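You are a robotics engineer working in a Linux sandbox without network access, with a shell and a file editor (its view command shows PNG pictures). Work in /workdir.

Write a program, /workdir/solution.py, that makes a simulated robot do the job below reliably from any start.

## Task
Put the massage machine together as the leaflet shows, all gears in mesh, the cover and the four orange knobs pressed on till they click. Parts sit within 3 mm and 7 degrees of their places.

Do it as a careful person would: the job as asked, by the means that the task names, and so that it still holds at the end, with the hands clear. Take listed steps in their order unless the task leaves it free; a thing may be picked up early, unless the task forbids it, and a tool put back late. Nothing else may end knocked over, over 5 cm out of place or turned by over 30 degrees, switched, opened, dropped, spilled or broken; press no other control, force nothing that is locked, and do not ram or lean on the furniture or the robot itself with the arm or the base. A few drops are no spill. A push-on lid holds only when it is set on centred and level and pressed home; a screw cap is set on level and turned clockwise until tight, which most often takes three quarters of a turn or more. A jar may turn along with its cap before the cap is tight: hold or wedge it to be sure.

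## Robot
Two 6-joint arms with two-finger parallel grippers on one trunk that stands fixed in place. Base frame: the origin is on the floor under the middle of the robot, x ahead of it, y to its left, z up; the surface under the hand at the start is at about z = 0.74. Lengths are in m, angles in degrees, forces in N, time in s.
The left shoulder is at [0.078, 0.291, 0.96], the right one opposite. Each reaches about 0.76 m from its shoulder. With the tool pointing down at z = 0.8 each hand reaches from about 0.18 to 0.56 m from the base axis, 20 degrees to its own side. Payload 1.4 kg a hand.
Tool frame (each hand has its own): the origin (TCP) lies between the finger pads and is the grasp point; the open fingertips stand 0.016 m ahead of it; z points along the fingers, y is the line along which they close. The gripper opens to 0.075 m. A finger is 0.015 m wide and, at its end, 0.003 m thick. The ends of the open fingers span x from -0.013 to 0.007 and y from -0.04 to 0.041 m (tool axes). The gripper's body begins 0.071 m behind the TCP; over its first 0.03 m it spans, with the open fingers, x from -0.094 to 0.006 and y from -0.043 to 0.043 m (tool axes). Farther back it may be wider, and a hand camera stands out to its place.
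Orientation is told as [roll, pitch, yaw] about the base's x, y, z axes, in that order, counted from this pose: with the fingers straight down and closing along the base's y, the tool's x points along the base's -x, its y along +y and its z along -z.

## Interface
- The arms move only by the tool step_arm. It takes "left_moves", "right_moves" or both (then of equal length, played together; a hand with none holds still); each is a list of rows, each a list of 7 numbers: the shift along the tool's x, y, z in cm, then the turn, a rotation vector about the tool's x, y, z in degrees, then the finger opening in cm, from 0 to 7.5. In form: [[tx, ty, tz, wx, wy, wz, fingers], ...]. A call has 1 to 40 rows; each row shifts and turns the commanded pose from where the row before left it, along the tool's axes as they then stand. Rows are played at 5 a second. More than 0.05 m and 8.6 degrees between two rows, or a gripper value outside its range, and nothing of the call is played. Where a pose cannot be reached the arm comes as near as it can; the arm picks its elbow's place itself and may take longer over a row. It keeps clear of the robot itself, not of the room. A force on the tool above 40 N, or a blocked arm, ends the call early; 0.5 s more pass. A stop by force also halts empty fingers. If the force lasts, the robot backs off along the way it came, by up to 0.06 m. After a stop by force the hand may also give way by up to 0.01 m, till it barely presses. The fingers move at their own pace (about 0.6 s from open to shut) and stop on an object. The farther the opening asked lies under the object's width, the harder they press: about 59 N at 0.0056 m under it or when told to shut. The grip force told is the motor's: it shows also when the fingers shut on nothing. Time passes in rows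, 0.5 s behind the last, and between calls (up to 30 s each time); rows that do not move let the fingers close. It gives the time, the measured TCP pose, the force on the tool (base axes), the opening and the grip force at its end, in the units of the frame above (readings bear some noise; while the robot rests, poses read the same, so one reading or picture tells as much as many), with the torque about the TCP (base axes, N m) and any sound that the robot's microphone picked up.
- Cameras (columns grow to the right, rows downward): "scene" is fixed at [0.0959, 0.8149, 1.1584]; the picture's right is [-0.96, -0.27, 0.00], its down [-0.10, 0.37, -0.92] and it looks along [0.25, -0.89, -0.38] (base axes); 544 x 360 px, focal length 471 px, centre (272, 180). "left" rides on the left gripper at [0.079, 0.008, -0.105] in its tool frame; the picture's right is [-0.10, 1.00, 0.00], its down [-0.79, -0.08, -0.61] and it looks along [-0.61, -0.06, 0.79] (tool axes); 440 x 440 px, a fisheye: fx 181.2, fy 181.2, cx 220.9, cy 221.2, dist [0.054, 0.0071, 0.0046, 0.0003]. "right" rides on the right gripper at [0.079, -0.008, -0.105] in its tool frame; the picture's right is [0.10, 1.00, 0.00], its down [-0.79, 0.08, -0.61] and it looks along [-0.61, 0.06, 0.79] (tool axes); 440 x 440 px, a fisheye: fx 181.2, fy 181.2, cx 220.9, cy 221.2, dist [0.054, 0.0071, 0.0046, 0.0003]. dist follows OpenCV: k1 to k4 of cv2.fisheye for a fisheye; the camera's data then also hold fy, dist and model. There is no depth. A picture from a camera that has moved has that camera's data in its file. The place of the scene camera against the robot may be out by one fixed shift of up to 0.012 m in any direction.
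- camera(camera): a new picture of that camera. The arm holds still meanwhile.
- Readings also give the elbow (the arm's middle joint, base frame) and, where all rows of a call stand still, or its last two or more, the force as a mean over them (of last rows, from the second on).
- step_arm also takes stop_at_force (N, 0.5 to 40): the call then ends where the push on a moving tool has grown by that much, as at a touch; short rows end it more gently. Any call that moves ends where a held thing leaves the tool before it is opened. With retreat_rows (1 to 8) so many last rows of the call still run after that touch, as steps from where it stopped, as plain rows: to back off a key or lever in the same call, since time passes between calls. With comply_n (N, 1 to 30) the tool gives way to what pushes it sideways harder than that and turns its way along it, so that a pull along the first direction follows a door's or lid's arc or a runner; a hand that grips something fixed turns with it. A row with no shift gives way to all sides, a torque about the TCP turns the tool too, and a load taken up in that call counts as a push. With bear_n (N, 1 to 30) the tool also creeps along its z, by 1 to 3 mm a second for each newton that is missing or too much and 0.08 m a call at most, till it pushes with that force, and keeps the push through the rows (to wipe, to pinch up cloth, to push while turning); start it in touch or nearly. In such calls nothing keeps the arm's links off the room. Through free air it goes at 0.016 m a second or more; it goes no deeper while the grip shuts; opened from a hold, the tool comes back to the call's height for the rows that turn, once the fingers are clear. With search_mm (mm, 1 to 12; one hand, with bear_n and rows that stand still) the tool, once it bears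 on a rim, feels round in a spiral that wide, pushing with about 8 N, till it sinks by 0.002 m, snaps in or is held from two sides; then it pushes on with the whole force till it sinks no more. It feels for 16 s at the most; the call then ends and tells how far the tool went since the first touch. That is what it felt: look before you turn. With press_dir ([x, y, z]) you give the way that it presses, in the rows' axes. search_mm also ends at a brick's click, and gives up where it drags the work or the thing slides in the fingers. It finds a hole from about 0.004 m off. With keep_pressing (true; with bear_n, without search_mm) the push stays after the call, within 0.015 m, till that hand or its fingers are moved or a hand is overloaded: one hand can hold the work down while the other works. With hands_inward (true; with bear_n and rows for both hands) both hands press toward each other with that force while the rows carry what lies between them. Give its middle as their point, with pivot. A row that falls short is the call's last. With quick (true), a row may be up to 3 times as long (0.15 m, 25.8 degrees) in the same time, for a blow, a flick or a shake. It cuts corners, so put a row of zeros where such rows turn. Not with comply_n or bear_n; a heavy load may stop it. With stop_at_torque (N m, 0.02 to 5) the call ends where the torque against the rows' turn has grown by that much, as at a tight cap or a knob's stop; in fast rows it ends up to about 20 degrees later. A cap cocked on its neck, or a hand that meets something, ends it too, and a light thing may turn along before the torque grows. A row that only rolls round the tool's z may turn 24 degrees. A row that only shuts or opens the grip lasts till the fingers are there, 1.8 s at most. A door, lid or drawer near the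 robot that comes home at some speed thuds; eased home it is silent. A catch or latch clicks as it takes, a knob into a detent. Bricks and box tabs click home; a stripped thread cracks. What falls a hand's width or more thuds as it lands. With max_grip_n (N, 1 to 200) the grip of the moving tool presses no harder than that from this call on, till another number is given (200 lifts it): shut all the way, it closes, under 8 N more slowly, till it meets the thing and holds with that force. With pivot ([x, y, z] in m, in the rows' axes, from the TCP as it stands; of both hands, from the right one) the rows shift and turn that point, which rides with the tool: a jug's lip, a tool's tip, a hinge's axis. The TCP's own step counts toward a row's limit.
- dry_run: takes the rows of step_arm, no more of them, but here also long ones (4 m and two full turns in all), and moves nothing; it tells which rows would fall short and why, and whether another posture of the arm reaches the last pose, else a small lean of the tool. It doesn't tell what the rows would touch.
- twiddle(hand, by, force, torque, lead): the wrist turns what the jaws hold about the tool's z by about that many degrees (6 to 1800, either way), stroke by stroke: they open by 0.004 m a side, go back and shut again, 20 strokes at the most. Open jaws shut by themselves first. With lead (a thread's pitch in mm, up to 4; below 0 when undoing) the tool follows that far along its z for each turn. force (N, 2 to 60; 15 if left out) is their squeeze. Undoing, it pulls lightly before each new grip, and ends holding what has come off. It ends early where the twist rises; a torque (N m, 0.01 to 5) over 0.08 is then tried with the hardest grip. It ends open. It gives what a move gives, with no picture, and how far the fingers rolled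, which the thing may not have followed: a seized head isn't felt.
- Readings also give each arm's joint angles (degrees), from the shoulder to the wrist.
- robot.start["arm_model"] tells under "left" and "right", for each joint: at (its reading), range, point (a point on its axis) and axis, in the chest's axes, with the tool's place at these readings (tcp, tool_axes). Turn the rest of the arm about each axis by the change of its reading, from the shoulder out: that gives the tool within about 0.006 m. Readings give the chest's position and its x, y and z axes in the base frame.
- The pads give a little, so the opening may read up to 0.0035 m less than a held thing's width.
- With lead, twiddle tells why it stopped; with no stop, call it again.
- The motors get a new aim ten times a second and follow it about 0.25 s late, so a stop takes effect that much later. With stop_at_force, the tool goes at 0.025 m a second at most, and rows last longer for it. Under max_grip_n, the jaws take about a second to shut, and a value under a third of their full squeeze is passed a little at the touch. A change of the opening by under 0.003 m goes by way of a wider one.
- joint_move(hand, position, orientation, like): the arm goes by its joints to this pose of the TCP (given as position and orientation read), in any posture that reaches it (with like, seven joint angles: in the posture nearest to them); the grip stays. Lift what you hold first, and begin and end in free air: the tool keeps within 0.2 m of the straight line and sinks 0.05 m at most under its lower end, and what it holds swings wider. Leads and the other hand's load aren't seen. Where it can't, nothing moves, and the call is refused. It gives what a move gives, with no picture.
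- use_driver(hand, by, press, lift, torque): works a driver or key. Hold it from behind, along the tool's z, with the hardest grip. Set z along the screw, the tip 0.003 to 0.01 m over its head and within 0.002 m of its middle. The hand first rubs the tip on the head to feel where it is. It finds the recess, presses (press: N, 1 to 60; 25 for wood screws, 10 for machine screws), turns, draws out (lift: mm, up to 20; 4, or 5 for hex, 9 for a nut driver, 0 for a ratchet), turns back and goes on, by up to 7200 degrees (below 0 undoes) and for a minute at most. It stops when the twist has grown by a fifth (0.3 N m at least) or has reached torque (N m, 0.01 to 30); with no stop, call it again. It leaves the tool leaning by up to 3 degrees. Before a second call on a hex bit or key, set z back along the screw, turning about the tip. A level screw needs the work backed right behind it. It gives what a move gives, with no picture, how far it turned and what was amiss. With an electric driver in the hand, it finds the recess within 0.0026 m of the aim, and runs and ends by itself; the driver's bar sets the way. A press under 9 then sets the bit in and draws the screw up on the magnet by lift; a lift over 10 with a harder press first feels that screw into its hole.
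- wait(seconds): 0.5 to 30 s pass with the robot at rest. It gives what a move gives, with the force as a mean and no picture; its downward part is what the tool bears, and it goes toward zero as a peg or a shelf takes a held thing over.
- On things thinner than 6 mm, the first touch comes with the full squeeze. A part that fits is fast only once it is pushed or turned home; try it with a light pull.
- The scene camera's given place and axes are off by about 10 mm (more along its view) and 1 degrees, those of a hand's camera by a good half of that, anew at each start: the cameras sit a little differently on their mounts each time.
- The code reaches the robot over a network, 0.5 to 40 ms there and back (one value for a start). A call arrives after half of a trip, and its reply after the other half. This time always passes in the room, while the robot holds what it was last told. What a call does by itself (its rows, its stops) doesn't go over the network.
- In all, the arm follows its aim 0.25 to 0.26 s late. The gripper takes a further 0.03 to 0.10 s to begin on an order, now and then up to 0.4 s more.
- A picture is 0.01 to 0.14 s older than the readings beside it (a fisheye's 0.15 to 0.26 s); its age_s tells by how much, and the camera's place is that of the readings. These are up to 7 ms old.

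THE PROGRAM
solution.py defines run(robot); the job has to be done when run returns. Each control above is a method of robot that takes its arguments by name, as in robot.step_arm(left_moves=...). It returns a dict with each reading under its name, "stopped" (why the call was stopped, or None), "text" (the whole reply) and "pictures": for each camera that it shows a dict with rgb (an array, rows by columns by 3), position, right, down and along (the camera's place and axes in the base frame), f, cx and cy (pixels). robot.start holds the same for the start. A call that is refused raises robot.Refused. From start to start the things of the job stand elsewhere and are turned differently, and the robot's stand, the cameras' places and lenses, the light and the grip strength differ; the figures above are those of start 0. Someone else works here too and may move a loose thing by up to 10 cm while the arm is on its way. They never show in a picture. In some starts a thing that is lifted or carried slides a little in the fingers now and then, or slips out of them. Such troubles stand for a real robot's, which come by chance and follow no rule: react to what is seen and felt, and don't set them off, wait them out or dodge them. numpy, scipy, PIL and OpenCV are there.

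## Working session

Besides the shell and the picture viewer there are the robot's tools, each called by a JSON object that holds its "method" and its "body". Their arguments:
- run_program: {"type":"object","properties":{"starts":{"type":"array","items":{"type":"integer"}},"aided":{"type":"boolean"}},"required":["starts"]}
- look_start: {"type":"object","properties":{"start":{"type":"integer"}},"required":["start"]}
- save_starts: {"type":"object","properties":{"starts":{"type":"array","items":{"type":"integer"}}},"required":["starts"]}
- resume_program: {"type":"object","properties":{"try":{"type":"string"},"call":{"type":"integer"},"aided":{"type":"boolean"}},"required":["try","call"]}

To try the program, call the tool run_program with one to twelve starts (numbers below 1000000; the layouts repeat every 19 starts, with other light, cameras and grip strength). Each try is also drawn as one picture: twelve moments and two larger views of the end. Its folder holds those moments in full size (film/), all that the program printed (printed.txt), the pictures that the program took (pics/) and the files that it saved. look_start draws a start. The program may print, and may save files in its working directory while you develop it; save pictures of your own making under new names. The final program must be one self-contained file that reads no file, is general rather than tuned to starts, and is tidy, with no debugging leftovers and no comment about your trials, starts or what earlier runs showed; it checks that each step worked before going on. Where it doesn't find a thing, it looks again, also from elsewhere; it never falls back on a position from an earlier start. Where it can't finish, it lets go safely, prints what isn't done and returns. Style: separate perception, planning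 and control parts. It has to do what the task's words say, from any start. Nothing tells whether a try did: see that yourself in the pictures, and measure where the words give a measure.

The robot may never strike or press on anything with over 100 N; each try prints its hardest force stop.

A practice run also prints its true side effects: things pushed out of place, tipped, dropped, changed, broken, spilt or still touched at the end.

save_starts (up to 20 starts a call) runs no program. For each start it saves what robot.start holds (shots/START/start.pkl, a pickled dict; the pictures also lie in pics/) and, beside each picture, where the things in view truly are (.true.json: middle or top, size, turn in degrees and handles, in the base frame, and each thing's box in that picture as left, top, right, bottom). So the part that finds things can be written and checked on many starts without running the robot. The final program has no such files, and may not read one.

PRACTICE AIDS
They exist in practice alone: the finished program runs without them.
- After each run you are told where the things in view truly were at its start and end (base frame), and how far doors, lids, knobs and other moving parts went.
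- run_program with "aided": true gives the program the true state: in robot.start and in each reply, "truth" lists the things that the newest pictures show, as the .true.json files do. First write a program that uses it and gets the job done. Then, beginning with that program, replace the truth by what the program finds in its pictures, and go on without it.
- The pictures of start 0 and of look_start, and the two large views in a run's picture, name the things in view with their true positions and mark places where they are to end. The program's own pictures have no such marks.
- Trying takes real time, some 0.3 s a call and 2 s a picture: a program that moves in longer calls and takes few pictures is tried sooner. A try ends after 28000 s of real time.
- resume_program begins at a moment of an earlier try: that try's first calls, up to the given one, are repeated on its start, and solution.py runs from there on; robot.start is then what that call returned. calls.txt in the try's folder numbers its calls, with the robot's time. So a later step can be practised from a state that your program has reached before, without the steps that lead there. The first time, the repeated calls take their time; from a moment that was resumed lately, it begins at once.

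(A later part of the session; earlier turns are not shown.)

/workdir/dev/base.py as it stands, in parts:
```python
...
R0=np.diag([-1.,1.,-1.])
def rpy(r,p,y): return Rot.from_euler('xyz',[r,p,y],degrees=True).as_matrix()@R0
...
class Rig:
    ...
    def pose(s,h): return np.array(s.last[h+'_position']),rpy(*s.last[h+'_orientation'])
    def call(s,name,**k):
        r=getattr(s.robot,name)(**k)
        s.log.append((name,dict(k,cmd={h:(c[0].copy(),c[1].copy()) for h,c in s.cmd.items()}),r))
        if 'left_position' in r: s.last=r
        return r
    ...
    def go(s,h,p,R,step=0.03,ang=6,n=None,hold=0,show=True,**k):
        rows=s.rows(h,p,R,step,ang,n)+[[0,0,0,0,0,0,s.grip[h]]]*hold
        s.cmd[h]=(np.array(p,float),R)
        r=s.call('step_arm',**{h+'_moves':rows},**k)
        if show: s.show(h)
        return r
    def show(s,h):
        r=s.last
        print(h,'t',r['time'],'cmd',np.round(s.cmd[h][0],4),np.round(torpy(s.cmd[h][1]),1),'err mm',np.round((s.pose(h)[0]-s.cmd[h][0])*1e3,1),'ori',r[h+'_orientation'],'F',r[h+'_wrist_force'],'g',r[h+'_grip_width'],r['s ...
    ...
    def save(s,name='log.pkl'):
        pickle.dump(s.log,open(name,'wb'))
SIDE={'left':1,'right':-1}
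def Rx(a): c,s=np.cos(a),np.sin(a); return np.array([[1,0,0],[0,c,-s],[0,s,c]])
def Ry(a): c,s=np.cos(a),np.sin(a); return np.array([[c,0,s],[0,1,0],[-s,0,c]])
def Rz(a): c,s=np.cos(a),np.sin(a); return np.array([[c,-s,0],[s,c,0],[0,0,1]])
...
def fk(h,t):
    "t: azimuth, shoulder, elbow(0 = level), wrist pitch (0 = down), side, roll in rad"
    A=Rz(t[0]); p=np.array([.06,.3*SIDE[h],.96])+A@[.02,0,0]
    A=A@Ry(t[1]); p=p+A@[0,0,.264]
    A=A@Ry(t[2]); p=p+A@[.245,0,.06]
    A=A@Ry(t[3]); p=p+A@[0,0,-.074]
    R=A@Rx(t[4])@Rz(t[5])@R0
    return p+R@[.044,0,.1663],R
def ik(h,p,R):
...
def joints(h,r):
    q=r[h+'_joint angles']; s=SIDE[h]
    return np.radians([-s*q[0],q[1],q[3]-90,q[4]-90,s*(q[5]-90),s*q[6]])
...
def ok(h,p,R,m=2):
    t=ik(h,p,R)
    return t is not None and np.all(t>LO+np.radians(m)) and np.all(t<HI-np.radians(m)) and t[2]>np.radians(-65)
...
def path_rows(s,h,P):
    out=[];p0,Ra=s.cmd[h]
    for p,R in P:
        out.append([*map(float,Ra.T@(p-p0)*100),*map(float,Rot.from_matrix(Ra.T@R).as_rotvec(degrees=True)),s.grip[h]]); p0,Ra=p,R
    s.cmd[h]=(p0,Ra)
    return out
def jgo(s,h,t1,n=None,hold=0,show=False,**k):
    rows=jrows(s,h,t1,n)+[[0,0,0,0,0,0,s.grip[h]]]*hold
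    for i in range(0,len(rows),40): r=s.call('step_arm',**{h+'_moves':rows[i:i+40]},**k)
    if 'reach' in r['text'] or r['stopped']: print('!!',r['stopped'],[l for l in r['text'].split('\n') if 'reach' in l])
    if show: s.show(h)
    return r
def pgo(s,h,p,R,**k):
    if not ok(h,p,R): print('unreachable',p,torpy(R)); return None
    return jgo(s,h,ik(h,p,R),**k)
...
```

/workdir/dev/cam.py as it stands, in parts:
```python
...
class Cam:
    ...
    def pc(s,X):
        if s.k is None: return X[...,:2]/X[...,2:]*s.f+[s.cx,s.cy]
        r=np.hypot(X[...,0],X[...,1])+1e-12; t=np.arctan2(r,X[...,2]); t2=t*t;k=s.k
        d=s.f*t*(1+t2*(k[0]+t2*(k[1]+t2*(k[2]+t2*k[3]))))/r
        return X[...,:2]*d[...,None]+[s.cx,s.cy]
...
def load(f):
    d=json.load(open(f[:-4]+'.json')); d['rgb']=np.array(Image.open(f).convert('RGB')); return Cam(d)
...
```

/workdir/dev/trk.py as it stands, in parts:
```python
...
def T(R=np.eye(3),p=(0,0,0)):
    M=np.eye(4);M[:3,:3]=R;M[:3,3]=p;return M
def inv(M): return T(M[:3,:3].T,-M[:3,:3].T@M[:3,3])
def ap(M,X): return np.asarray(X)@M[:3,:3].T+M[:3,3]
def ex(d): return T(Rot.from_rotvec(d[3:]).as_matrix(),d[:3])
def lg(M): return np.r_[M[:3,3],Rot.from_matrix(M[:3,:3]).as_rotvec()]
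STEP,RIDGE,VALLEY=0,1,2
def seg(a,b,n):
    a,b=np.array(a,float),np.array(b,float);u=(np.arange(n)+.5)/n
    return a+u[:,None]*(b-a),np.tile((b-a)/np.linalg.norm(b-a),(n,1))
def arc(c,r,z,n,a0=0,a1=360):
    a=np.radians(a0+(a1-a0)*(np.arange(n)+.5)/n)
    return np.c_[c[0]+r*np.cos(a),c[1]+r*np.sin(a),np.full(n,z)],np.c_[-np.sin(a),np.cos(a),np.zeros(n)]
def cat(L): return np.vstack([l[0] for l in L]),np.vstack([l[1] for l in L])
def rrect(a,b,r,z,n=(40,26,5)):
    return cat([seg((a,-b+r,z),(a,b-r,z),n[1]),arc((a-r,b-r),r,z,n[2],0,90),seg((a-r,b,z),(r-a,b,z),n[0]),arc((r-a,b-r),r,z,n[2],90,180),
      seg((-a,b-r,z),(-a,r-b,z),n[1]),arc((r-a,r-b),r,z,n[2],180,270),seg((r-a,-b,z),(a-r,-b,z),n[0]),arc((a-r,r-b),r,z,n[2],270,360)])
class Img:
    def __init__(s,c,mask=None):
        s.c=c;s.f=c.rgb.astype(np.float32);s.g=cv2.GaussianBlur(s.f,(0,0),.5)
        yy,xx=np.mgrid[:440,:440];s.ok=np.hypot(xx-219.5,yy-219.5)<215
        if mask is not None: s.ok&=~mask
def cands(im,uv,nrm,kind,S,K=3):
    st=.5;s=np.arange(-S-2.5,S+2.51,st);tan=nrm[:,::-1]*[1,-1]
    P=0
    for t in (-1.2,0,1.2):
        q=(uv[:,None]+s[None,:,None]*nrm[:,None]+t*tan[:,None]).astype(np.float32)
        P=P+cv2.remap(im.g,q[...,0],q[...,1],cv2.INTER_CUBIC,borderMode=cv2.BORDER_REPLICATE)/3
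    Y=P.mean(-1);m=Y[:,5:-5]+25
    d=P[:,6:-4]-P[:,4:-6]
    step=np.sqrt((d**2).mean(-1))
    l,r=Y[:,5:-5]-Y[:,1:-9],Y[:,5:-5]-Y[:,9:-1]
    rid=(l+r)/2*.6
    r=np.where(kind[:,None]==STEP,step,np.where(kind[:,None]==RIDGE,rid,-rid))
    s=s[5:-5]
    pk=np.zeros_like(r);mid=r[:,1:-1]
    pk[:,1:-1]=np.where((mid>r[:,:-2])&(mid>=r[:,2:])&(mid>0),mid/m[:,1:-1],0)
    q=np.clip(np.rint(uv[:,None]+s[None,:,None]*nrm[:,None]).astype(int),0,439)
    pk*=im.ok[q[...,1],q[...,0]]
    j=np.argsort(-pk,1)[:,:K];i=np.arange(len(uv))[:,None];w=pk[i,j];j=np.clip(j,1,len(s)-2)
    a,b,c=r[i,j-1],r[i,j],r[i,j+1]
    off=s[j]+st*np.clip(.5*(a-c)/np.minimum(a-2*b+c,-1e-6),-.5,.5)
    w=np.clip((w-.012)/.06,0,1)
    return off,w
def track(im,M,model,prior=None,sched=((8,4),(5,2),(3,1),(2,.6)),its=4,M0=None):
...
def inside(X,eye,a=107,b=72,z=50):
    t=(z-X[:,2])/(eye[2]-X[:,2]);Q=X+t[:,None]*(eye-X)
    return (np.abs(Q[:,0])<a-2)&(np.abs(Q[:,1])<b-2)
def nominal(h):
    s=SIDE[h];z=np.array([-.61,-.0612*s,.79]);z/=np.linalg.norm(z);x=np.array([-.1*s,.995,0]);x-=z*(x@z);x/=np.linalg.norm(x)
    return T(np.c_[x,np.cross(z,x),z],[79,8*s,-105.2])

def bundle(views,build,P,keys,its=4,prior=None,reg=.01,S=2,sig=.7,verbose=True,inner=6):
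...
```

View /workdir/tmp/a.png

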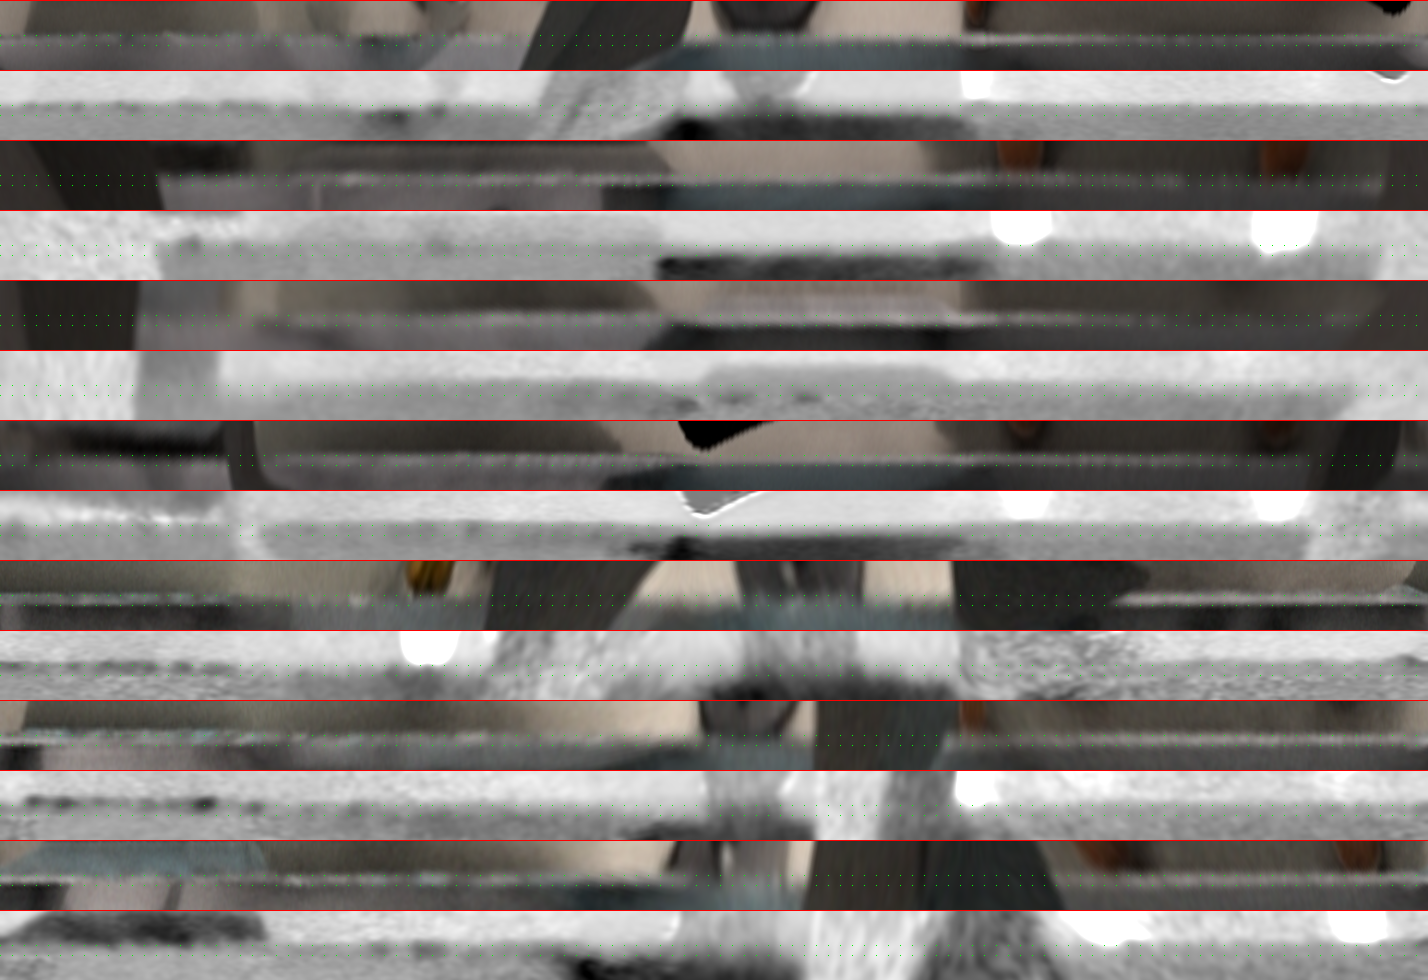

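```bash
cd /workdir; python3 - <<'E'
s=open('/workdir/dev/trk.py').read()
s=s.replace("STEP,RIDGE,VALLEY=0,1,2","STEP,RIDGE,VALLEY,LIGHT,DARK,COOL,WARM,RED=range(8)")
s=s.replace("    r=np.where(kind[:,None]==STEP,step,np.where(kind[:,None]==RIDGE,rid,-rid))\n",
"""    dy=d.mean(-1);dc=(d[...,2]*im.k-d[...,0])*2.5;dr=(d[...,0]-d[...,1]*im.kg)*.8
    r=np.stack([step,rid,-rid,dy,-dy,dc,-dc,dr])[kind.astype(int),np.arange(len(kind))]
""")
s=s.replace("        if mask is not None: s.ok&=~mask","        s.k=1;s.kg=1\n        if mask is not None: s.ok&=~mask")
s+='''
def finger_mask(c,mount,w,grow=2):
    m=np.zeros((440,440),np.uint8);M=inv(mount)
    O=np.array([(5.5,0,16),(5.5,2.85,16),(4.7,7.1,-6.3),(6.4,14.3,-29.3),(6.9,23.2,-52.3),(6.9,26,-62),(-20,26,-62),(-60,2.5,-62),(-51.8,2.46,-35.3),(-22.7,.33,-3.3),(-5.9,0,16)])
    def fill(P):
        P=np.vstack([a+np.linspace(0,1,6)[:-1,None]*(b-a) for a,b in zip(P,np.roll(P,-1,0))])
        cv2.fillPoly(m,[np.rint(c.pc(ap(M,P))*16).astype(np.int32)],1,shift=4)
    for s in (1,-1):
        Q=(O+[0,w/2,0])*[1,s,1];fill(Q);fill(Q[[0,1,2,3,4,5]].tolist()+np.array([[0,0,0]]*6)) ;fill(np.vstack([Q[:6],[(6.9,s*(w/2+1),-62)]]))
    fill(np.array([(7,-44,-60),(7,44,-60),(-12,50,-110),(-12,34,-200),(-12,-34,-200),(-12,-50,-110)]))
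    return cv2.dilate(m,cv2.getStructuringElement(cv2.MORPH_ELLIPSE,(2*grow+1,)*2))>0
def finger_model(w):
    out=[]
    for s in (1,-1):
        f=lambda x,y,z:(x,s*(y+w/2),z)
        L=[seg(f(5.5,3.15,14),f(4.7,7.1,-6.3),7),seg(f(4.7,7.6,-8.3),f(6.4,14.3,-29.3),8),seg(f(6.4,14.3,-29.3),f(6.9,23.2,-52.3),10),seg(f(5.5,1.1,16),f(5.5,.5,16),3)]
        L[-1]=(L[-1][0],-L[-1][1])
        L+=[seg(f(-4.9,0,16),f(3.5,0,16),3),seg(f(-22.7,.33,-3.3),f(-6.9,0,15),8),seg(f(-51.8,2.46,-35.3),f(-22.7,.33,-3.3),10)]
        X,Tn=cat(L);out.append((X,Tn*s))
    X,Tn=cat(out);return lambda eye:(X,Tn,np.full(len(X),DARK))
def fit_mount(c,h,w):
    im=Img(c);M0=inv(nominal(h));best=(0,);ax=nominal(h)[:3,2]
    for d in (-12,-6,0,6,12):
      for e in ((0,0,0),(0,5,0),(0,-5,0),(4,0,3),(-4,0,-3)):
        M,sc,_=track(im,M0@ex(np.r_[ax*d+e,0,0,0]),finger_model(w),[6]*3+[.006]*3,M0=M0)
        if sc>best[0]: best=(sc,M)
    return inv(best[1]),best[0]
'''
s=s.replace(";fill(Q[[0,1,2,3,4,5]].tolist()+np.array([[0,0,0]]*6)) ","")
open('/workdir/dev/trk.py','w').write(s)
E
cat > tmp/h5.py <<'E'
import sys;sys.path.insert(0,'dev')
from trk import *
np.set_printoptions(precision=2,suppress=True,linewidth=200)
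L=pickle.load(open('runs/005_start3/log.pkl','rb'))
def cam(i): return Cam(list(L[i][2]['pictures'].values())[0])
res,masks,_=pickle.load(open('tmp/h3.pkl','rb'))
mounts={}
for h in SIDE:
    for i in [i for i in res if res[i][3]==h][:4]:
        m,sc=fit_mount(cam(i),h,75);print(h,sc,m[:3,3]);mounts[h]=m
    masks[h]=finger_mask(cam(i),m,75)
P=dict(a=110,b=75,rc=15,t=2.3,rx=-15,ry=27.5,rr=18.2,rz=16,bx=28.3,by0=-30.5,by1=-56.5,bz=16,wz=6,w1x=-40,w2x=-38.3,w3x=40,w4x=36.5,w4y=20,w5y=31,bb=0,df=0,dk=0,dcx=0,dcy=0,z0=0)
def build(P,arg,eye):
    g=type('P',(),P);out=[]
    out.append((rrect(g.a,g.b,g.rc,50),COOL,'ro'))
    out.append((rrect(g.a-g.t,g.b-g.t,g.rc-g.t,50),DARK,'ri'))
    out.append((rrect(g.a+g.bb,g.b+g.bb,g.rc,g.z0,(30,20,4)),COOL,'bo'))
    out.append((arc((g.rx,g.ry),g.rr,g.rz,36),RIDGE,'ring'))
    for s in (1,-1):
        out.append((cat([seg((s*g.bx,g.by0-2,g.bz),(s*g.bx,g.by1+2,g.bz),10),seg((s*14,g.by0,g.bz),(s*26,g.by0,g.bz),6),seg((s*14,g.by1,g.bz),(s*26,g.by1,g.bz),6)]),RIDGE,'br'))
    out.append((cat([seg((g.w1x,-28,g.wz),(g.w2x,12,g.wz),12),seg((g.w3x,-28,g.wz),(g.w4x,18,g.wz),14),seg((g.w4x-2,g.w4y+.6,g.wz),(8,g.w5y-1.6,g.wz),10)]),VALLEY,'wire'))
    X,Tn=cat([o[0] for o in out]);kind=np.concatenate([np.full(len(o[0][0]),o[1]) for o in out]);nm=np.concatenate([[o[2]]*len(o[0][0]) for o in out])
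    v=np.where(kind<3,inside(X,eye),True)
    N=np.c_[Tn[:,1],-Tn[:,0],0*Tn[:,0]];d=eye-X;d/=np.linalg.norm(d,axis=1)[:,None];fa=(N*d).sum(1)
    v&=(nm!='bo')|(fa>.05);v&=(nm!='ro')|(fa<-.02)
    return X,Tn,kind,v
if __name__=='__main__':
  V=[]
  for i in res:
    if res[i][1]<.55: continue
    c=cam(i);im=Img(c,masks[res[i][3]]);M=res[i][0]
    q=np.rint(c.pc(ap(M,[[x,y,5] for x in range(-80,81,8) for y in range(-50,51,8)]))).astype(int).clip(0,439);col=c.rgb[q[:,1],q[:,0]][im.ok[q[:,1],q[:,0]]].mean(0);im.k=col[0]/col[2]
    V.append(dict(im=im,M=M,arg=None,h=res[i][3],i=i))
  keys=[k for k in P if k not in('a','b','df','dk','dcx','dcy','z0')]
  bundle(V,build,P,keys,3,S=4,sig=1.5);bundle(V,build,P,keys,3,S=3,sig=1);bundle(V,build,P,keys,3)
  pickle.dump(({v['i']:(v['M'],v['sc'],None,v['h']) for v in V},masks,P,mounts),open('tmp/h5.pkl','wb'))
  for h in SIDE:
    bundle([dict(v) for v in V if v['h']==h],build,dict(P),keys+['df','dk','dcx','dcy'],4)
    bundle([dict(v) for v in V if v['h']==h],build,dict(P),keys+['dcx','dcy'],4)
E
time python3 tmp/h5.py
```

```text
left 0.16669824870845576 [  74.13   15.63 -108.19]
left 0.15628717303383852 [  73.92    8.4  -104.45]
left 0.10179414642294747 [  75.43    0.31 -107.03]
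left 0.10047448659756675 [  78.76   16.74 -105.59]
right 0.1688877129938624 [  73.21  -13.37 -101.29]
right 0.18533329226665626 [  79.67   -1.62 -111.47]
right 0.12908036136263334 [  76.95   -9.8  -109.09]
right 0.13271527784869763 [  74.19  -11.01 -103.84]
score [0.81 0.84 0.88] {'rc': 14.47, 't': 2.47, 'rx': -15.15, 'ry': 28.08, 'rr': 18.14, 'rz': 17.51, 'bx': 28.13, 'by0': -30.05, 'by1': -56.17, 'bz': 17.78, 'wz': 7.75, 'w1x': -39.96, 'w2x': -38.25, 'w3x': 39.94, 'w4x': 36.33, 'w4y': 20.16, 'w5y': 30.86, 'bb': -1.7}
score [0.76 0.8  0.85] {'rc': 14.45, 't': 2.46, 'rx': -15.15, 'ry': 28.08, 'rr': 18.13, 'rz': 17.63, 'bx': 28.12, 'by0': -30.03, 'by1': -56.14, 'bz': 18.0, 'wz': 7.94, 'w1x': -39.94, 'w2x': -38.23, 'w3x': 39.94, 'w4x': 36.3, 'w4y': 20.14, 'w5y': 30.82, 'bb': -1.61}
score [0.71 0.74 0.8 ] {'rc': 14.5, 't': 2.5, 'rx': -15.16, 'ry': 28.07, 'rr': 18.12, 'rz': 17.74, 'bx': 28.11, 'by0': -30.01, 'by1': -56.11, 'bz': 18.08, 'wz': 8.03, 'w1x': -39.95, 'w2x': -38.25, 'w3x': 39.9, 'w4x': 36.27, 'w4y': 20.14, 'w5y': 30.8, 'bb': -1.6}
score [0.71 0.75 0.8 ] {'rc': 14.97, 't': 2.55, 'rx': -15.05, 'ry': 28.04, 'rr': 18.1, 'rz': 18.14, 'bx': 27.98, 'by0': -29.9, 'by1': -55.91, 'bz': 18.64, 'wz': 8.5, 'w1x': -39.65, 'w2x': -38.05, 'w3x': 39.86, 'w4x': 36.24, 'w4y': 20.1, 'w5y': 30.86, 'bb': -1.76, 'df': 1.13, 'dk': -0.26, 'dcx': -0.13, 'dcy': 3.95}
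score [0.71 0.74 0.8 ] {'rc': 14.79, 't': 2.57, 'rx': -15.1, 'ry': 27.99, 'rr': 18.15, 'rz': 17.76, 'bx': 28.04, 'by0': -30.04, 'by1': -56.08, 'bz': 18.34, 'wz': 8.13, 'w1x': -39.77, 'w2x': -38.17, 'w3x': 39.94, 'w4x': 36.32, 'w4y': 20.04, 'w5y': 30.8, 'bb': -1.15, 'dcx': -0.92, 'dcy': 2.26}
score [0.71 0.74 0.78] {'rc': 14.31, 't': 2.41, 'rx': -15.31, 'ry': 28.17, 'rr': 18.11, 'rz': 17.48, 'bx': 28.14, 'by0': -30.02, 'by1': -56.18, 'bz': 17.96, 'wz': 7.62, 'w1x': -40.29, 'w2x': -38.52, 'w3x': 39.78, 'w4x': 36.14, 'w4y': 20.22, 'w5y': 30.77, 'bb': -1.51, 'df': 0.18, 'dk': -0.12, 'dcx': -1.48, 'dcy': 2.31}
score [0.71 0.74 0.78] {'rc': 14.3, 't': 2.41, 'rx': -15.3, 'ry': 28.14, 'rr': 18.12, 'rz': 17.43, 'bx': 28.15, 'by0': -30.05, 'by1': -56.21, 'bz': 17.9, 'wz': 7.56, 'w1x': -40.29, 'w2x': -38.51, 'w3x': 39.81, 'w4x': 36.18, 'w4y': 20.2, 'w5y': 30.76, 'bb': -1.49, 'dcx': -1.15, 'dcy': 1.88}
real	0m22.371s
user	0m22.045s
sys	0m0.337s
```

```bash
cd /workdir; sed -i 's/return lambda eye:(X,Tn,np.full(len(X),DARK))/return lambda eye:(X,Tn,np.full(len(X),LIGHT))/' dev/trk.py; python3 tmp/h5.py | head -8; cat > tmp/a1.py <<'E'
import sys;sys.path.insert(0,'dev')
from trk import *
from scipy.optimize import least_squares
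np.set_printoptions(precision=2,suppress=True,linewidth=200)
L=pickle.load(open('runs/005_start3/log.pkl','rb'))
def cam(i): return Cam(list(L[i][2]['pictures'].values())[0])
res,masks,P,mounts=pickle.load(open('tmp/h5.pkl','rb'))
H=T(Rz(np.radians(-88)),[312,49,740])
def F(h,t): p,R=fk(h,t);return T(R,p*1e3)
def reads(i,h):
    c=cam(i);r=L[i-1][2];return T(c.R,c.p*1e3),T(rpy(*r[h+'_orientation']),np.array(r[h+'_position'])*1e3)
for h in SIDE:
    G=[i for i in res if res[i][3]==h]
    gm=ex(np.array([lg(inv(b)@a) for a,b in [reads(i,h) for i in G]]).mean(0))
    print(h)
    for i in G:
        M=reads(i,h)[0]@inv(gm);q=ik(h,M[:3,3]/1e3,M[:3,:3])
        M=H@inv(res[i][0])@inv(mounts[h]);qt=ik(h,M[:3,3]/1e3,M[:3,:3])
        prev=joints(h,L[i-3][2] if 'left_position' in L[i-3][2] else L[i-2][2])
        print(i,np.degrees(q).round(0),'err',np.degrees(qt-q),'moved',np.degrees(q-prev).round(0))
E
python3 tmp/a1.py
```

```text
left 0.9276775814597871 [  77.32   12.83 -103.16]
left 0.6466558204951394 [  77.42   12.93 -103.71]
left 0.9494232077067003 [  77.25   12.78 -103.37]
left 0.9221624517728021 [  77.31   12.69 -103.29]
right 0.7310582742908549 [  79.48   -4.62 -111.33]
right 0.9058933903702266 [  79.42   -4.59 -111.33]
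right 0.9248039815510269 [  79.44   -4.59 -111.55]
right 0.8715695230984524 [  79.35   -4.56 -111.46]
left
3 [-35.  36.   3. -46.  -8.  67.] err [ 0.13  3.6  -5.75  6.93  4.17 -1.93] moved [ -9.  30.   4. -39.  -9.  41.]
5 [-45.  23.  17. -45.   7. -70.] err [ 0.65  3.72 -5.09  6.11  4.1  -2.36] moved [ -10.  -13.   14.    1.   16. -137.]
7 [-40.  34.   6. -43.  -7.  28.] err [ 0.16  3.44 -5.28  6.31  4.2  -2.26] moved [  5.  11. -10.   2. -14.  98.]
9 [-42.  48. -34.  -8.   7.  31.] err [ -0.08   6.16 -10.58   8.93   4.49  -1.57] moved [ -2.  14. -41.  35.  13.   3.]
11 [-45.  43. -11. -35.   4. -20.] err [ 1.01  5.07 -7.8   8.15  3.13 -2.63] moved [ -3.  -4.  23. -27.  -3. -51.]
13 [-35.  26.   3. -28.  -2. -28.] err [ 0.18  4.67 -6.54  6.73  3.87 -2.19] moved [  9. -18.  14.   6.  -6.  -8.]
15 [-45.  38.  -8. -33.  11.  29.] err [ 0.17  3.47 -5.33  6.22  4.27 -2.05] moved [ -9.  12. -12.  -5.  13.  58.]
17 [-49.  21.  14. -27.   3. -55.] err [ 1.09  3.6  -4.62  5.46  4.49 -2.71] moved [ -4. -16.  22.   6.  -7. -85.]
19 [-53.  29.   4. -44.  -3. -52.] err [ 1.41  3.98 -5.5   7.2   3.22 -3.16] moved [ -4.   8.  -9. -16.  -7.   3.]
21 [-47.  38.  -3. -40.   6.  39.] err [ 0.13  3.5  -5.24  6.27  4.18 -2.25] moved [ 6.  9. -8.  3.  9. 92.]
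23 [-26.  12.  33. -50.  -4.  59.] err [-0.6   3.64 -4.22  5.13  4.33 -1.4 ] moved [ 22. -26.  36. -10. -10.  19.]
25 [-24.  18.  21. -41.  -1.  68.] err [-0.69  3.76 -5.04  5.52  4.03 -1.36] moved [  2.   6. -12.   9.   3.   9.]
27 [-33.  44. -24. -22.   1.  44.] err [ -0.04   6.85 -11.19   9.63   3.84  -1.53] moved [ -9.  26. -46.  19.   2. -24.]
29 [-40.  24.  10. -35.  14.  43.] err [-0.06  3.38 -4.43  5.38  4.39 -1.75] moved [ -6. -20.  33. -13.  13.  -2.]
35 [-24.  30.   7. -39.   4.  57.] err [-0.83  3.99 -6.07  6.48  4.07 -1.12] moved [ 18.  21. -18.   0.   0.  92.]
37 [-50.  25.  12. -27.  -1. -62.] err [ 1.48  4.17 -5.52  6.3   4.15 -3.05] moved [ -26.   -4.    4.   12.   -5. -119.]
39 [-47.  25.   4. -35.  -3. -29.] err [ 0.59  3.91 -5.18  6.53  3.8  -2.64] moved [ 3. -0. -8. -8. -1. 32.]
41 [-39.  55. -34. -23.  -3.  12.] err [  0.1    7.28 -12.77  10.65   3.6   -2.21] moved [  8.  30. -38.  11.  -1.  41.]
43 [-33.  50. -24. -21.  -3.  18.] err [ -0.2    6.34 -10.68   9.41   3.89  -1.84] moved [ 6. -5. 10.  2. -0.  6.]
45 [-44.  52. -34. -15.   5. -47.] err [  0.63   7.24 -12.61  10.29   3.61  -2.13] moved [-11.   2. -11.   6.   9. -64.]
right
110 [ 56.  34.   4. -45.   4.  12.] err [ 1.63 -2.15  3.17 -3.97 -1.47 -2.38] moved [ 79.  37. -21. -24.   5. -11.]
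112 [ 42.  50. -37. -16. -10. -17.] err [ 1.6  -4.04  6.47 -5.14 -1.03 -2.41] moved [-14.  16. -41.  29. -14. -29.]
114 [ 42.  48. -22. -37.  -1. -57.] err [ 0.7  -3.55  5.76 -5.25 -0.38 -1.48] moved [  0.  -2.  16. -21.   9. -40.]
116 [ 37.  49. -23. -28.   4. -55.] err [ 0.94 -3.71  5.83 -5.27 -0.37 -1.66] moved [-5.  2. -2.  9.  5.  2.]
118 [ 56.  58. -49. -21.  -1. -18.] err [ 1.01 -3.45  6.4  -5.42 -0.77 -1.97] moved [ 20.   9. -26.   8.  -5.  37.]
120 [ 44.  27.  -1. -37.   9.  34.] err [ 1.66 -2.94  3.62 -3.91 -1.51 -2.09] moved [-13. -31.  48. -16.  10.  52.]
122 [ 55.  55. -49. -12.  -7.  19.] err [ 1.38 -3.09  5.69 -4.92 -1.22 -2.34] moved [ 12.  28. -48.  25. -16. -15.]
124 [ 52.  33.   8. -53.  -4. -33.] err [ 1.68 -2.06  3.01 -3.55 -1.1  -1.96] moved [ -3. -22.  57. -41.   3. -52.]
126 [ 38.  55. -47. -11.   9. -63.] err [ 0.8  -4.77  8.13 -6.41 -0.09 -1.57] moved [-14.  23. -55.  42.  13. -30.]
128 [ 45.  22.  10. -34.  -0. -63.] err [ 1.61 -3.    3.68 -3.99 -0.56 -2.59] moved [  7. -34.  56. -23. -10.  -1.]
130 [ 48.  47. -30. -20.   0.  33.] err [ 1.2  -3.13  5.07 -4.89 -1.24 -2.24] moved [  4.  26. -40.  15.   1.  96.]
132 [ 60.  49. -25. -22.   5.  52.] err [ 1.42 -2.1   3.84 -4.9  -1.45 -2.56] moved [12.  2.  5. -2.  5. 20.]
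134 [ 51.  67. -56. -19.   2. -43.] err [ 1.04 -4.6   8.88 -6.59 -0.43 -1.7 ] moved [-10.  18. -32.   3.  -4. -95.]
136 [ 48.  46. -23. -15.  -4. -93.] err [ 1.26 -2.47  3.98 -4.59  0.31 -2.12] moved [ -3. -20.  34.   4.  -6. -50.]
138 [ 45.  44. -16. -27.  -9. -22.] err [ 1.51 -3.2   5.27 -5.12 -0.6  -2.46] moved [ -3.  -2.   7. -11.  -5.  71.]
140 [ 52.  53. -36. -16.   7. -83.] err [ 1.3  -2.8   4.83 -5.02 -0.92 -2.35] moved [  7.   9. -20.  10.  16. -61.]
142 [ 43.  46. -17. -35.  -0. -35.] err [ 1.32 -3.07  4.89 -4.7  -0.83 -2.08] moved [ -9.  -6.  19. -18.  -7.  48.]
144 [ 44.  38.  -8. -43.   2.  51.] err [ 0.98 -2.84  4.36 -4.57 -1.16 -1.91] moved [ 1. -8.  9. -8.  2. 86.]
146 [ 47.  48. -24. -39.   6.  21.] err [ 1.   -3.4   5.61 -5.39 -1.65 -1.75] moved [  4.  10. -16.   4.   4. -29.]
148 [ 53.  58. -48. -18.  -9.  -6.] err [ 1.16 -3.73  6.87 -5.45 -1.05 -2.2 ] moved [  5.  10. -25.  20. -15. -27.]
150 [ 49.  26.   6. -42.  -1. -55.] err [ 1.81 -2.82  3.84 -4.22 -0.98 -2.21] moved [ -4. -32.  55. -24.   8. -49.]
152 [ 46.  43. -26. -17.  -8. -28.] err [ 1.82 -3.11  4.64 -4.24 -0.96 -2.73] moved [ -3.  17. -33.  25.  -7.  26.]
```

```bash
cd /workdir; cat > tmp/a2.py <<'E'
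import sys;sys.path.insert(0,'dev')
from trk import *
from scipy.optimize import least_squares
np.set_printoptions(precision=2,suppress=True,linewidth=200)
L=pickle.load(open('runs/005_start3/log.pkl','rb'))
def cam(i): return Cam(list(L[i][2]['pictures'].values())[0])
res,masks,P,mounts=pickle.load(open('tmp/h5.pkl','rb'))
H=T(Rz(np.radians(-88)),[312,49,740])
def reads(i,h):
    c=cam(i);r=L[i-1][2];return T(c.R,c.p*1e3),T(rpy(*r[h+'_orientation']),np.array(r[h+'_position'])*1e3)
def chain(h,t,ln=(0,0,0,0)):
    M=T(Rz(t[0]),[60,300*SIDE[h],960]);o=[M]
    M=M@T(Ry(t[1]),[20,0,0]);o.append(M)
    M=M@T(Ry(t[2]),[0,0,264+ln[0]]);o.append(M)
    M=M@T(Ry(t[3]),[245+ln[1],0,60]);o.append(M)
    M=M@T(Rx(t[4]),[0,0,-74-ln[2]]);o.append(M)
    M=M@T(Rz(t[5]));o.append(M)
    return M@T(R0)@T(p=[44,0,166.3+ln[3]]),o
def grav(h,t):
    M,o=chain(h,t);ms=[(1.0,(o[1][:3,3]+o[2][:3,3])/2,1),(1.0,(o[2][:3,3]+o[3][:3,3])/2,2),(.4,o[3][:3,3],3),(.4,o[4][:3,3],4),(.7,ap(o[5],[0,0,-70]),5)]
    return np.array([sum(np.cross((p-o[j][:3,3])/1e3,[0,0,-9.81*m])@o[j][:3,[2,1,1,1,0,2][j]] for m,p,k in ms if k>=j) for j in range(6)])
for h in SIDE:
    G=[i for i in res if res[i][3]==h]
    gm=ex(np.array([lg(inv(b)@a) for a,b in [reads(i,h) for i in G]]).mean(0))
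    Q=[];D=[]
    for i in G:
        M=reads(i,h)[0]@inv(gm);q=ik(h,M[:3,3]/1e3,M[:3,:3]);Q.append(q)
        D.append(np.sign(q-joints(h,L[i-3][2] if 'left_position' in L[i-3][2] else L[i-2][2])))
    GR=[grav(h,q) for q in Q]
    groups=dict(off=np.full(6,.05),base=np.r_[[10]*3,[.02]*3],ln=np.full(4,3),sag=np.r_[1e-9,.005,.005,.02,.02,1e-9],back=np.full(6,.005),mrot=np.full(3,.01),mt=np.full(3,3.),gain=np.full(6,.03))
    for use in (['off','mrot'],['off','base','mrot'],['off','sag','mrot'],['off','gain','mrot'],['off','base','sag','mrot'],['off','base','ln','mrot'],['off','base','back','mrot'],['off','base','sag','back','mrot'],['off','base','sag','back','mrot','gain'],list(groups)):
        def un(x):
            d={k:np.zeros(len(v)) for k,v in groups.items()};j=0
            for k in use: n=len(groups[k]);d[k]=x[j:j+n]*groups[k];j+=n
            return d
        def f(x):
            d=un(x);B=T(p=[60,300*SIDE[h],900]);B=B@ex(d['base'])@inv(B);o=[]
            for i,q,s,g in zip(G,Q,D,GR):
                M=B@chain(h,q+d['off']+d['sag']*g+d['back']*s+d['gain']*(q-np.mean(Q,0)),d['ln'])[0]@ex(np.r_[d['mt'],d['mrot']])@mounts[h]
                o.append(lg(inv(H@inv(res[i][0])@inv(mounts[h]))@M@inv(mounts[h]))*[1,1,1,200,200,200])
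            return np.r_[np.ravel(o),x*.5]
        s=least_squares(f,np.zeros(sum(len(groups[k]) for k in use)));r=s.fun[:6*len(G)].reshape(-1,6)
        print(h,use,'rms',r.std(0)*[1,1,1,.286,.286,.286]);d=un(s.x)
        if len(use)>=5 or len(use)==3: print('    ',{k:(d[k]*np.where(groups[k]<1,57.3,1)) for k in use})
E
python3 tmp/a2.py
```

```text
left ['off', 'mrot'] rms [3.77 3.11 2.38 0.54 0.33 0.18]
left ['off', 'base', 'mrot'] rms [1.03 1.11 0.88 0.33 0.29 0.19]
     {'off': array([-1.1 ,  1.42,  0.56,  4.14,  3.45, -1.23]), 'base': array([22.92, -4.36,  2.35, -0.14, -1.07, -0.18]), 'mrot': array([ 0.27, -0.39, -0.65])}
left ['off', 'sag', 'mrot'] rms [3.21 2.64 1.53 0.51 0.5  0.17]
     {'off': array([ 0.28,  5.14, -2.05,  6.28,  4.23, -0.36]), 'sag': array([ 0.  , -0.14, -0.78,  2.99, -1.75,  0.  ]), 'mrot': array([0.4 , 0.11, 1.77])}
left ['off', 'gain', 'mrot'] rms [1.93 1.66 1.55 0.56 0.54 0.34]
     {'off': array([ 0.25,  4.01, -5.88,  6.48,  4.22, -0.73]), 'gain': array([-3.2 , -0.18,  0.97, -0.71,  0.03,  0.39]), 'mrot': array([0.33, 0.11, 1.37])}
left ['off', 'base', 'sag', 'mrot'] rms [1.   0.92 0.77 0.28 0.24 0.2 ]
left ['off', 'base', 'ln', 'mrot'] rms [0.84 0.95 0.9  0.33 0.28 0.19]
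left ['off', 'base', 'back', 'mrot'] rms [0.64 0.77 0.77 0.32 0.32 0.08]
left ['off', 'base', 'sag', 'back', 'mrot'] rms [0.72 0.73 0.63 0.26 0.25 0.09]
     {'off': array([-1.1 , -1.44,  0.68,  5.26,  3.65, -1.24]), 'base': array([23.69, -5.78, -4.28,  0.  , -0.66, -0.18]), 'sag': array([ 0.  ,  0.17, -0.07,  0.89,  0.74, -0.  ]), 'back': array([-0.13, -0.11, -0.03, -0.13, -0.04, -0.04]), 'mrot': array([ 0.3 , -0.38, -0.66])}
left ['off', 'base', 'sag', 'back', 'mrot', 'gain'] rms [0.68 0.71 0.61 0.26 0.25 0.09]
     {'off': array([-1.12,  0.05,  0.98,  4.6 ,  3.61, -1.22]), 'base': array([23.89, -5.62, -0.89, -0.1 , -0.8 , -0.18]), 'sag': array([-0.  ,  0.06, -0.05,  1.65,  0.1 ,  0.  ]), 'back': array([-0.14, -0.1 , -0.03, -0.13, -0.03, -0.05]), 'mrot': array([ 0.3 , -0.41, -0.68]), 'gain': array([ 0.1 ,  0.66,  0.14,  0.85, -0.46,  0.04])}
left ['off', 'base', 'ln', 'sag', 'back', 'mrot', 'mt', 'gain'] rms [0.45 0.44 0.57 0.24 0.23 0.08]
     {'off': array([-1.03, -0.51,  0.86,  4.89,  3.61, -0.65]), 'base': array([22.12, -4.02, -4.79,  0.05, -0.63, -0.16]), 'ln': array([ 0.37,  2.22,  5.11, -4.35]), 'sag': array([ 0.  ,  0.1 , -0.09,  1.1 , -0.09,  0.  ]), 'back': array([-0.17, -0.11, -0.02, -0.12,  0.  , -0.04]), 'mrot': array([ 0.28, -0.37,  0.01]), 'mt': array([ 0.99,  0.59, -4.35]), 'gain': array([0.16, 0.5 , 0.08, 0.54, 0.5 , 0.01])}
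right ['off', 'mrot'] rms [2.28 2.68 1.91 0.48 0.32 0.21]
right ['off', 'base', 'mrot'] rms [0.77 1.51 0.57 0.21 0.27 0.18]
     {'off': array([-0.63,  1.56,  0.45, -3.52,  0.57, -0.36]), 'base': array([-16.72,   1.61,   2.1 ,   0.43,  -2.03,  -0.1 ]), 'mrot': array([ 0.12,  0.35, -0.1 ])}
right ['off', 'sag', 'mrot'] rms [1.88 2.21 1.49 0.39 0.28 0.22]
     {'off': array([ 1.29, -5.18,  0.85, -4.68, -0.68, -0.58]), 'sag': array([-0.  ,  0.22,  0.76,  0.5 ,  3.64,  0.  ]), 'mrot': array([0.29, 0.21, 1.51])}
right ['off', 'gain', 'mrot'] rms [1.64 1.92 1.66 0.36 0.24 0.21]
     {'off': array([ 1.28, -3.27,  5.22, -5.09, -0.71, -0.85]), 'gain': array([-0.01, -0.47, -1.85, -1.15, -1.9 , -0.  ]), 'mrot': array([0.3 , 0.33, 1.22])}
right ['off', 'base', 'sag', 'mrot'] rms [0.84 1.14 0.49 0.21 0.22 0.18]
right ['off', 'base', 'ln', 'mrot'] rms [0.8  1.   0.63 0.19 0.26 0.18]
right ['off', 'base', 'back', 'mrot'] rms [0.54 0.91 0.48 0.19 0.25 0.09]
right ['off', 'base', 'sag', 'back', 'mrot'] rms [0.49 0.69 0.41 0.2  0.21 0.08]
     {'off': array([-0.44, -0.77,  0.78, -3.39,  0.71, -0.2 ]), 'base': array([-14.63,   0.82,  -0.72,  -0.14,  -1.62,  -0.07]), 'sag': array([ 0.  ,  0.1 , -0.01,  1.05,  1.08, -0.  ]), 'back': array([-0.17, -0.08, -0.06, -0.  , -0.11, -0.03]), 'mrot': array([0.22, 0.34, 0.3 ])}
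right ['off', 'base', 'sag', 'back', 'mrot', 'gain'] rms [0.47 0.63 0.4  0.21 0.2  0.08]
     {'off': array([-0.45,  0.8 ,  0.81, -3.85,  0.69, -0.16]), 'base': array([-14.77,   0.88,   1.6 ,  -0.03,  -1.69,  -0.07]), 'sag': array([ 0.  , -0.02,  0.04,  1.58,  0.07, -0.  ]), 'back': array([-0.17, -0.09, -0.07, -0.05, -0.09, -0.04]), 'mrot': array([0.22, 0.32, 0.34]), 'gain': array([ 0.16,  0.71,  0.13,  0.73, -0.64,  0.02])}
right ['off', 'base', 'ln', 'sag', 'back', 'mrot', 'mt', 'gain'] rms [0.42 0.45 0.4  0.17 0.2  0.08]
     {'off': array([-0.43,  0.64,  0.86, -3.7 ,  0.59, -0.48]), 'base': array([-14.85,   0.64,  -2.02,  -0.15,  -1.51,  -0.07]), 'ln': array([-0.33,  1.51,  1.24, -2.6 ]), 'sag': array([ 0.  , -0.03,  0.02,  0.8 , -0.02, -0.  ]), 'back': array([-0.15, -0.07, -0.05, -0.05, -0.08, -0.04]), 'mrot': array([0.18, 0.38, 0.03]), 'mt': array([ 0.7 , -0.37, -2.6 ]), 'gain': array([ 0.14,  0.78, -0.07,  0.36, -0.03, -0.01])}
```

```bash
cd /workdir
cat > dev/e5.py <<'E'
def run(robot):
    g=Rig(robot);rng=np.random.default_rng(1)
    np.set_printoptions(precision=2,suppress=True,linewidth=200)
    try:
        g.pgo('right',[0.25,-0.40,0.95],rpy(0,0,0))
        h='left';t=ik(h,[0.40,0.05,0.83],rpy(0,0,-30))
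        def q(): return ik(h,*g.pose(h))
        def play(Q,**k):
            g.call('step_arm',**{h+'_moves':path_rows(g,h,[fk(h,x) for x in Q])},**k);g.log[-1][1]['Q']=np.array(Q)
        g.jgo(h,t+[0,-.2,0,.1,0,0]);g.jgo(h,t,hold=3)
        for i in range(6):
            g.call('wait',seconds=1.0);print('rest',np.degrees(q()-t))
        db=np.radians([.3,1.15,.7,.8,.6,.5])
        # pulses
        for i in range(150):
            a=q();s=np.where(np.abs(a-t)>np.radians(1.5),np.sign(t-a),rng.choice([-1,1],6));amp=s*db*rng.uniform(.8,3,6)*(rng.random(6)<.6)
            play([a]);a=q()
            play([a+amp,a,a]);g.log[-1][1]['tag']='pulse'
        # decaying dither
        for i in range(24):
            goal=t+np.radians(rng.uniform(-1,1,6));n=[6,10,16][i%3]
            play([goal+db*2.5*(1-k/n)*(-1)**k for k in range(n)]+[goal]*2);print('dither',n,np.degrees(q()-goal),(g.pose(h)[0]-fk(h,goal)[0])*1e3)
        # straight descents
        for i in range(9):
            g.jgo(h,ik(h,[0.40,0.05,0.87],rpy(0,0,-30)));n=[2,5,15][i%3]
            play([ik(h,[0.40,0.05,0.87-.04*(k+1)/n],rpy(0,0,-30)) for k in range(n)]+[t]);print('descent',n,np.degrees(q()-t),(g.pose(h)[0]-fk(h,t)[0])*1e3)
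        # press on the table, stop, resync
        g.grip[h]=0
        g.pgo(h,[.3,.4,.86],rpy(0,0,0));g.pgo(h,[.28,.42,.78],rpy(0,0,0),show=True)
        for z in np.arange(.77,.70,-.01): g.go(h,[.28,.42,z],rpy(0,0,0),hold=3)
        g.go(h,[.28,.42,.79],rpy(0,0,0),hold=2)
        r=g.go(h,[.28,.42,.73],rpy(0,0,0),step=.004,stop_at_force=5);print(r['text'])
        g.go(h,[.28,.42,.73],rpy(0,0,0));g.go(h,[.28,.42,.76],rpy(0,0,0),hold=2)
        r=g.call('joint_move',hand=h,position=[.28,.42,.80],orientation=[0,0,0]);print(r['text'][:200]);g.cmd[h]=(np.array([.28,.42,.80]),rpy(0,0,0));g.show(h)
        g.go(h,[.28,.42,.80],rpy(0,0,0),hold=3)
        r=g.call('joint_move',hand=h,position=[.28,.42,.80],orientation=[0,0,0]);g.show(h)
        print(g.call('dry_run',left_moves=[[0,0,-100,0,0,0,0]])['text'])
    finally:
        g.save()
E
cat dev/base.py dev/e5.py > solution.py
```

```text
(no output)
```

{"method": "run_program", "body": {"starts": [1]}}

```text
start 1: the program crashed; ended at 292 s after 310 calls; force stops 0; side effects: none; picture: runs/007_start1/film.png
truly, at the start (base frame, m): machine housing middle [0.455, 0.02, 0.765], turned -90.0 degrees; gear motor middle [0.435, 0.348, 0.76], turned -136.0 degrees; battery pack middle [0.603, -0.156, 0.757], turned -115.0 degrees; idler gear middle [0.575, 0.36, 0.75], turned -84.0 degrees; drive gear middle [0.588, 0.143, 0.761], turned -94.0 degrees; kneading disc middle [0.519, 0.254, 0.751], turned -87.0 degrees; idler gear middle [0.654, -0.265, 0.75], turned -45.0 degrees; drive gear middle [0.587, -0.024, 0.761], turned -91.0 degrees; kneading disc middle [0.405, 0.221, 0.751], turned -99.0 degrees; massage knob middle [0.324, 0.098, 0.753], turned -166.0 degrees; massage knob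 middle [0.581, 0.073, 0.753], turned 4.0 degrees; massage knob middle [0.309, 0.043, 0.753], turned 154.0 degrees; massage knob middle [0.331, -0.05, 0.753], turned 100.0 degrees; machine cover middle [0.432, -0.221, 0.752], turned 166.0 degrees
truly, at the end (base frame, m): machine housing middle [0.455, 0.02, 0.765], turned -90.0 degrees; gear motor middle [0.435, 0.348, 0.76], turned -136.0 degrees; battery pack middle [0.603, -0.156, 0.757], turned -115.0 degrees; idler gear middle [0.575, 0.36, 0.75], turned -84.0 degrees; drive gear middle [0.588, 0.143, 0.761], turned -94.0 degrees; kneading disc middle [0.519, 0.254, 0.751], turned -87.0 degrees; idler gear middle [0.654, -0.265, 0.75], turned -45.0 degrees; drive gear middle [0.587, -0.024, 0.761], turned -91.0 degrees; kneading disc middle [0.405, 0.221, 0.751], turned -99.0 degrees; massage knob middle [0.324, 0.098, 0.753], turned -166.0 degrees; massage knob middle [0.581, 0.073, 0.753], turned 4.0 degrees; massage knob middle [0.309, 0.043, 0.753], turned 154.0 degrees; massage knob middle [0.331, -0.05, 0.753], turned 100.0 degrees; machine cover middle [0.432, -0.221, 0.752], turned 166.0 degrees; machine leaflet middle [0.797, 0.044, 0.873], turned -76.0 degrees; green plug middle [0.559, -0.624, 0.748], turned 1.0 degrees
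rest [ 0.06 -0.88  0.54  0.4  -0.41  0.24]
rest [ 0.06 -0.88  0.54  0.4  -0.41  0.24]
rest [ 0.06 -0.86  0.5   0.41 -0.41  0.24]
rest [ 0.06 -0.85  0.52  0.4  -0.41  0.24]
rest [ 0.05 -0.84  0.49  0.41 -0.41  0.25]
rest [ 0.05 -0.83  0.5   0.39 -0.41  0.25]
Traceback (most recent call last):
  File "solution.py", line 113, in run
    play([goal+db*2.5*(1-k/n)*(-1)**k for k in range(n)]+[goal]*2);print('dither',n,np.degrees(q()-goal),(g.pose(h)[0]-fk(h,goal)[0])*1e3)
    ~~~~^^^^^^^^^^^^^^^^^^^^^^^^^^^^^^^^^^^^^^^^^^^^^^^^^^^^^^^^^^
  File "solution.py", line 100, in play
    g.call('step_arm',**{h+'_moves':path_rows(g,h,[fk(h,x) for x in Q])},**k);g.log[-1][1]['Q']=np.array(Q)
    ~~~~~~^^^^^^^^^^^^^^^^^^^^^^^^^^^^^^^^^^^^^^^^^^^^^^^^^^^^^^^^^^^^^^^^^^^
  File "solution.py", line 13, in call
    r=getattr(s.robot,name)(**k)
Refused: row 2 steps farther than a row can; nothing moved
```

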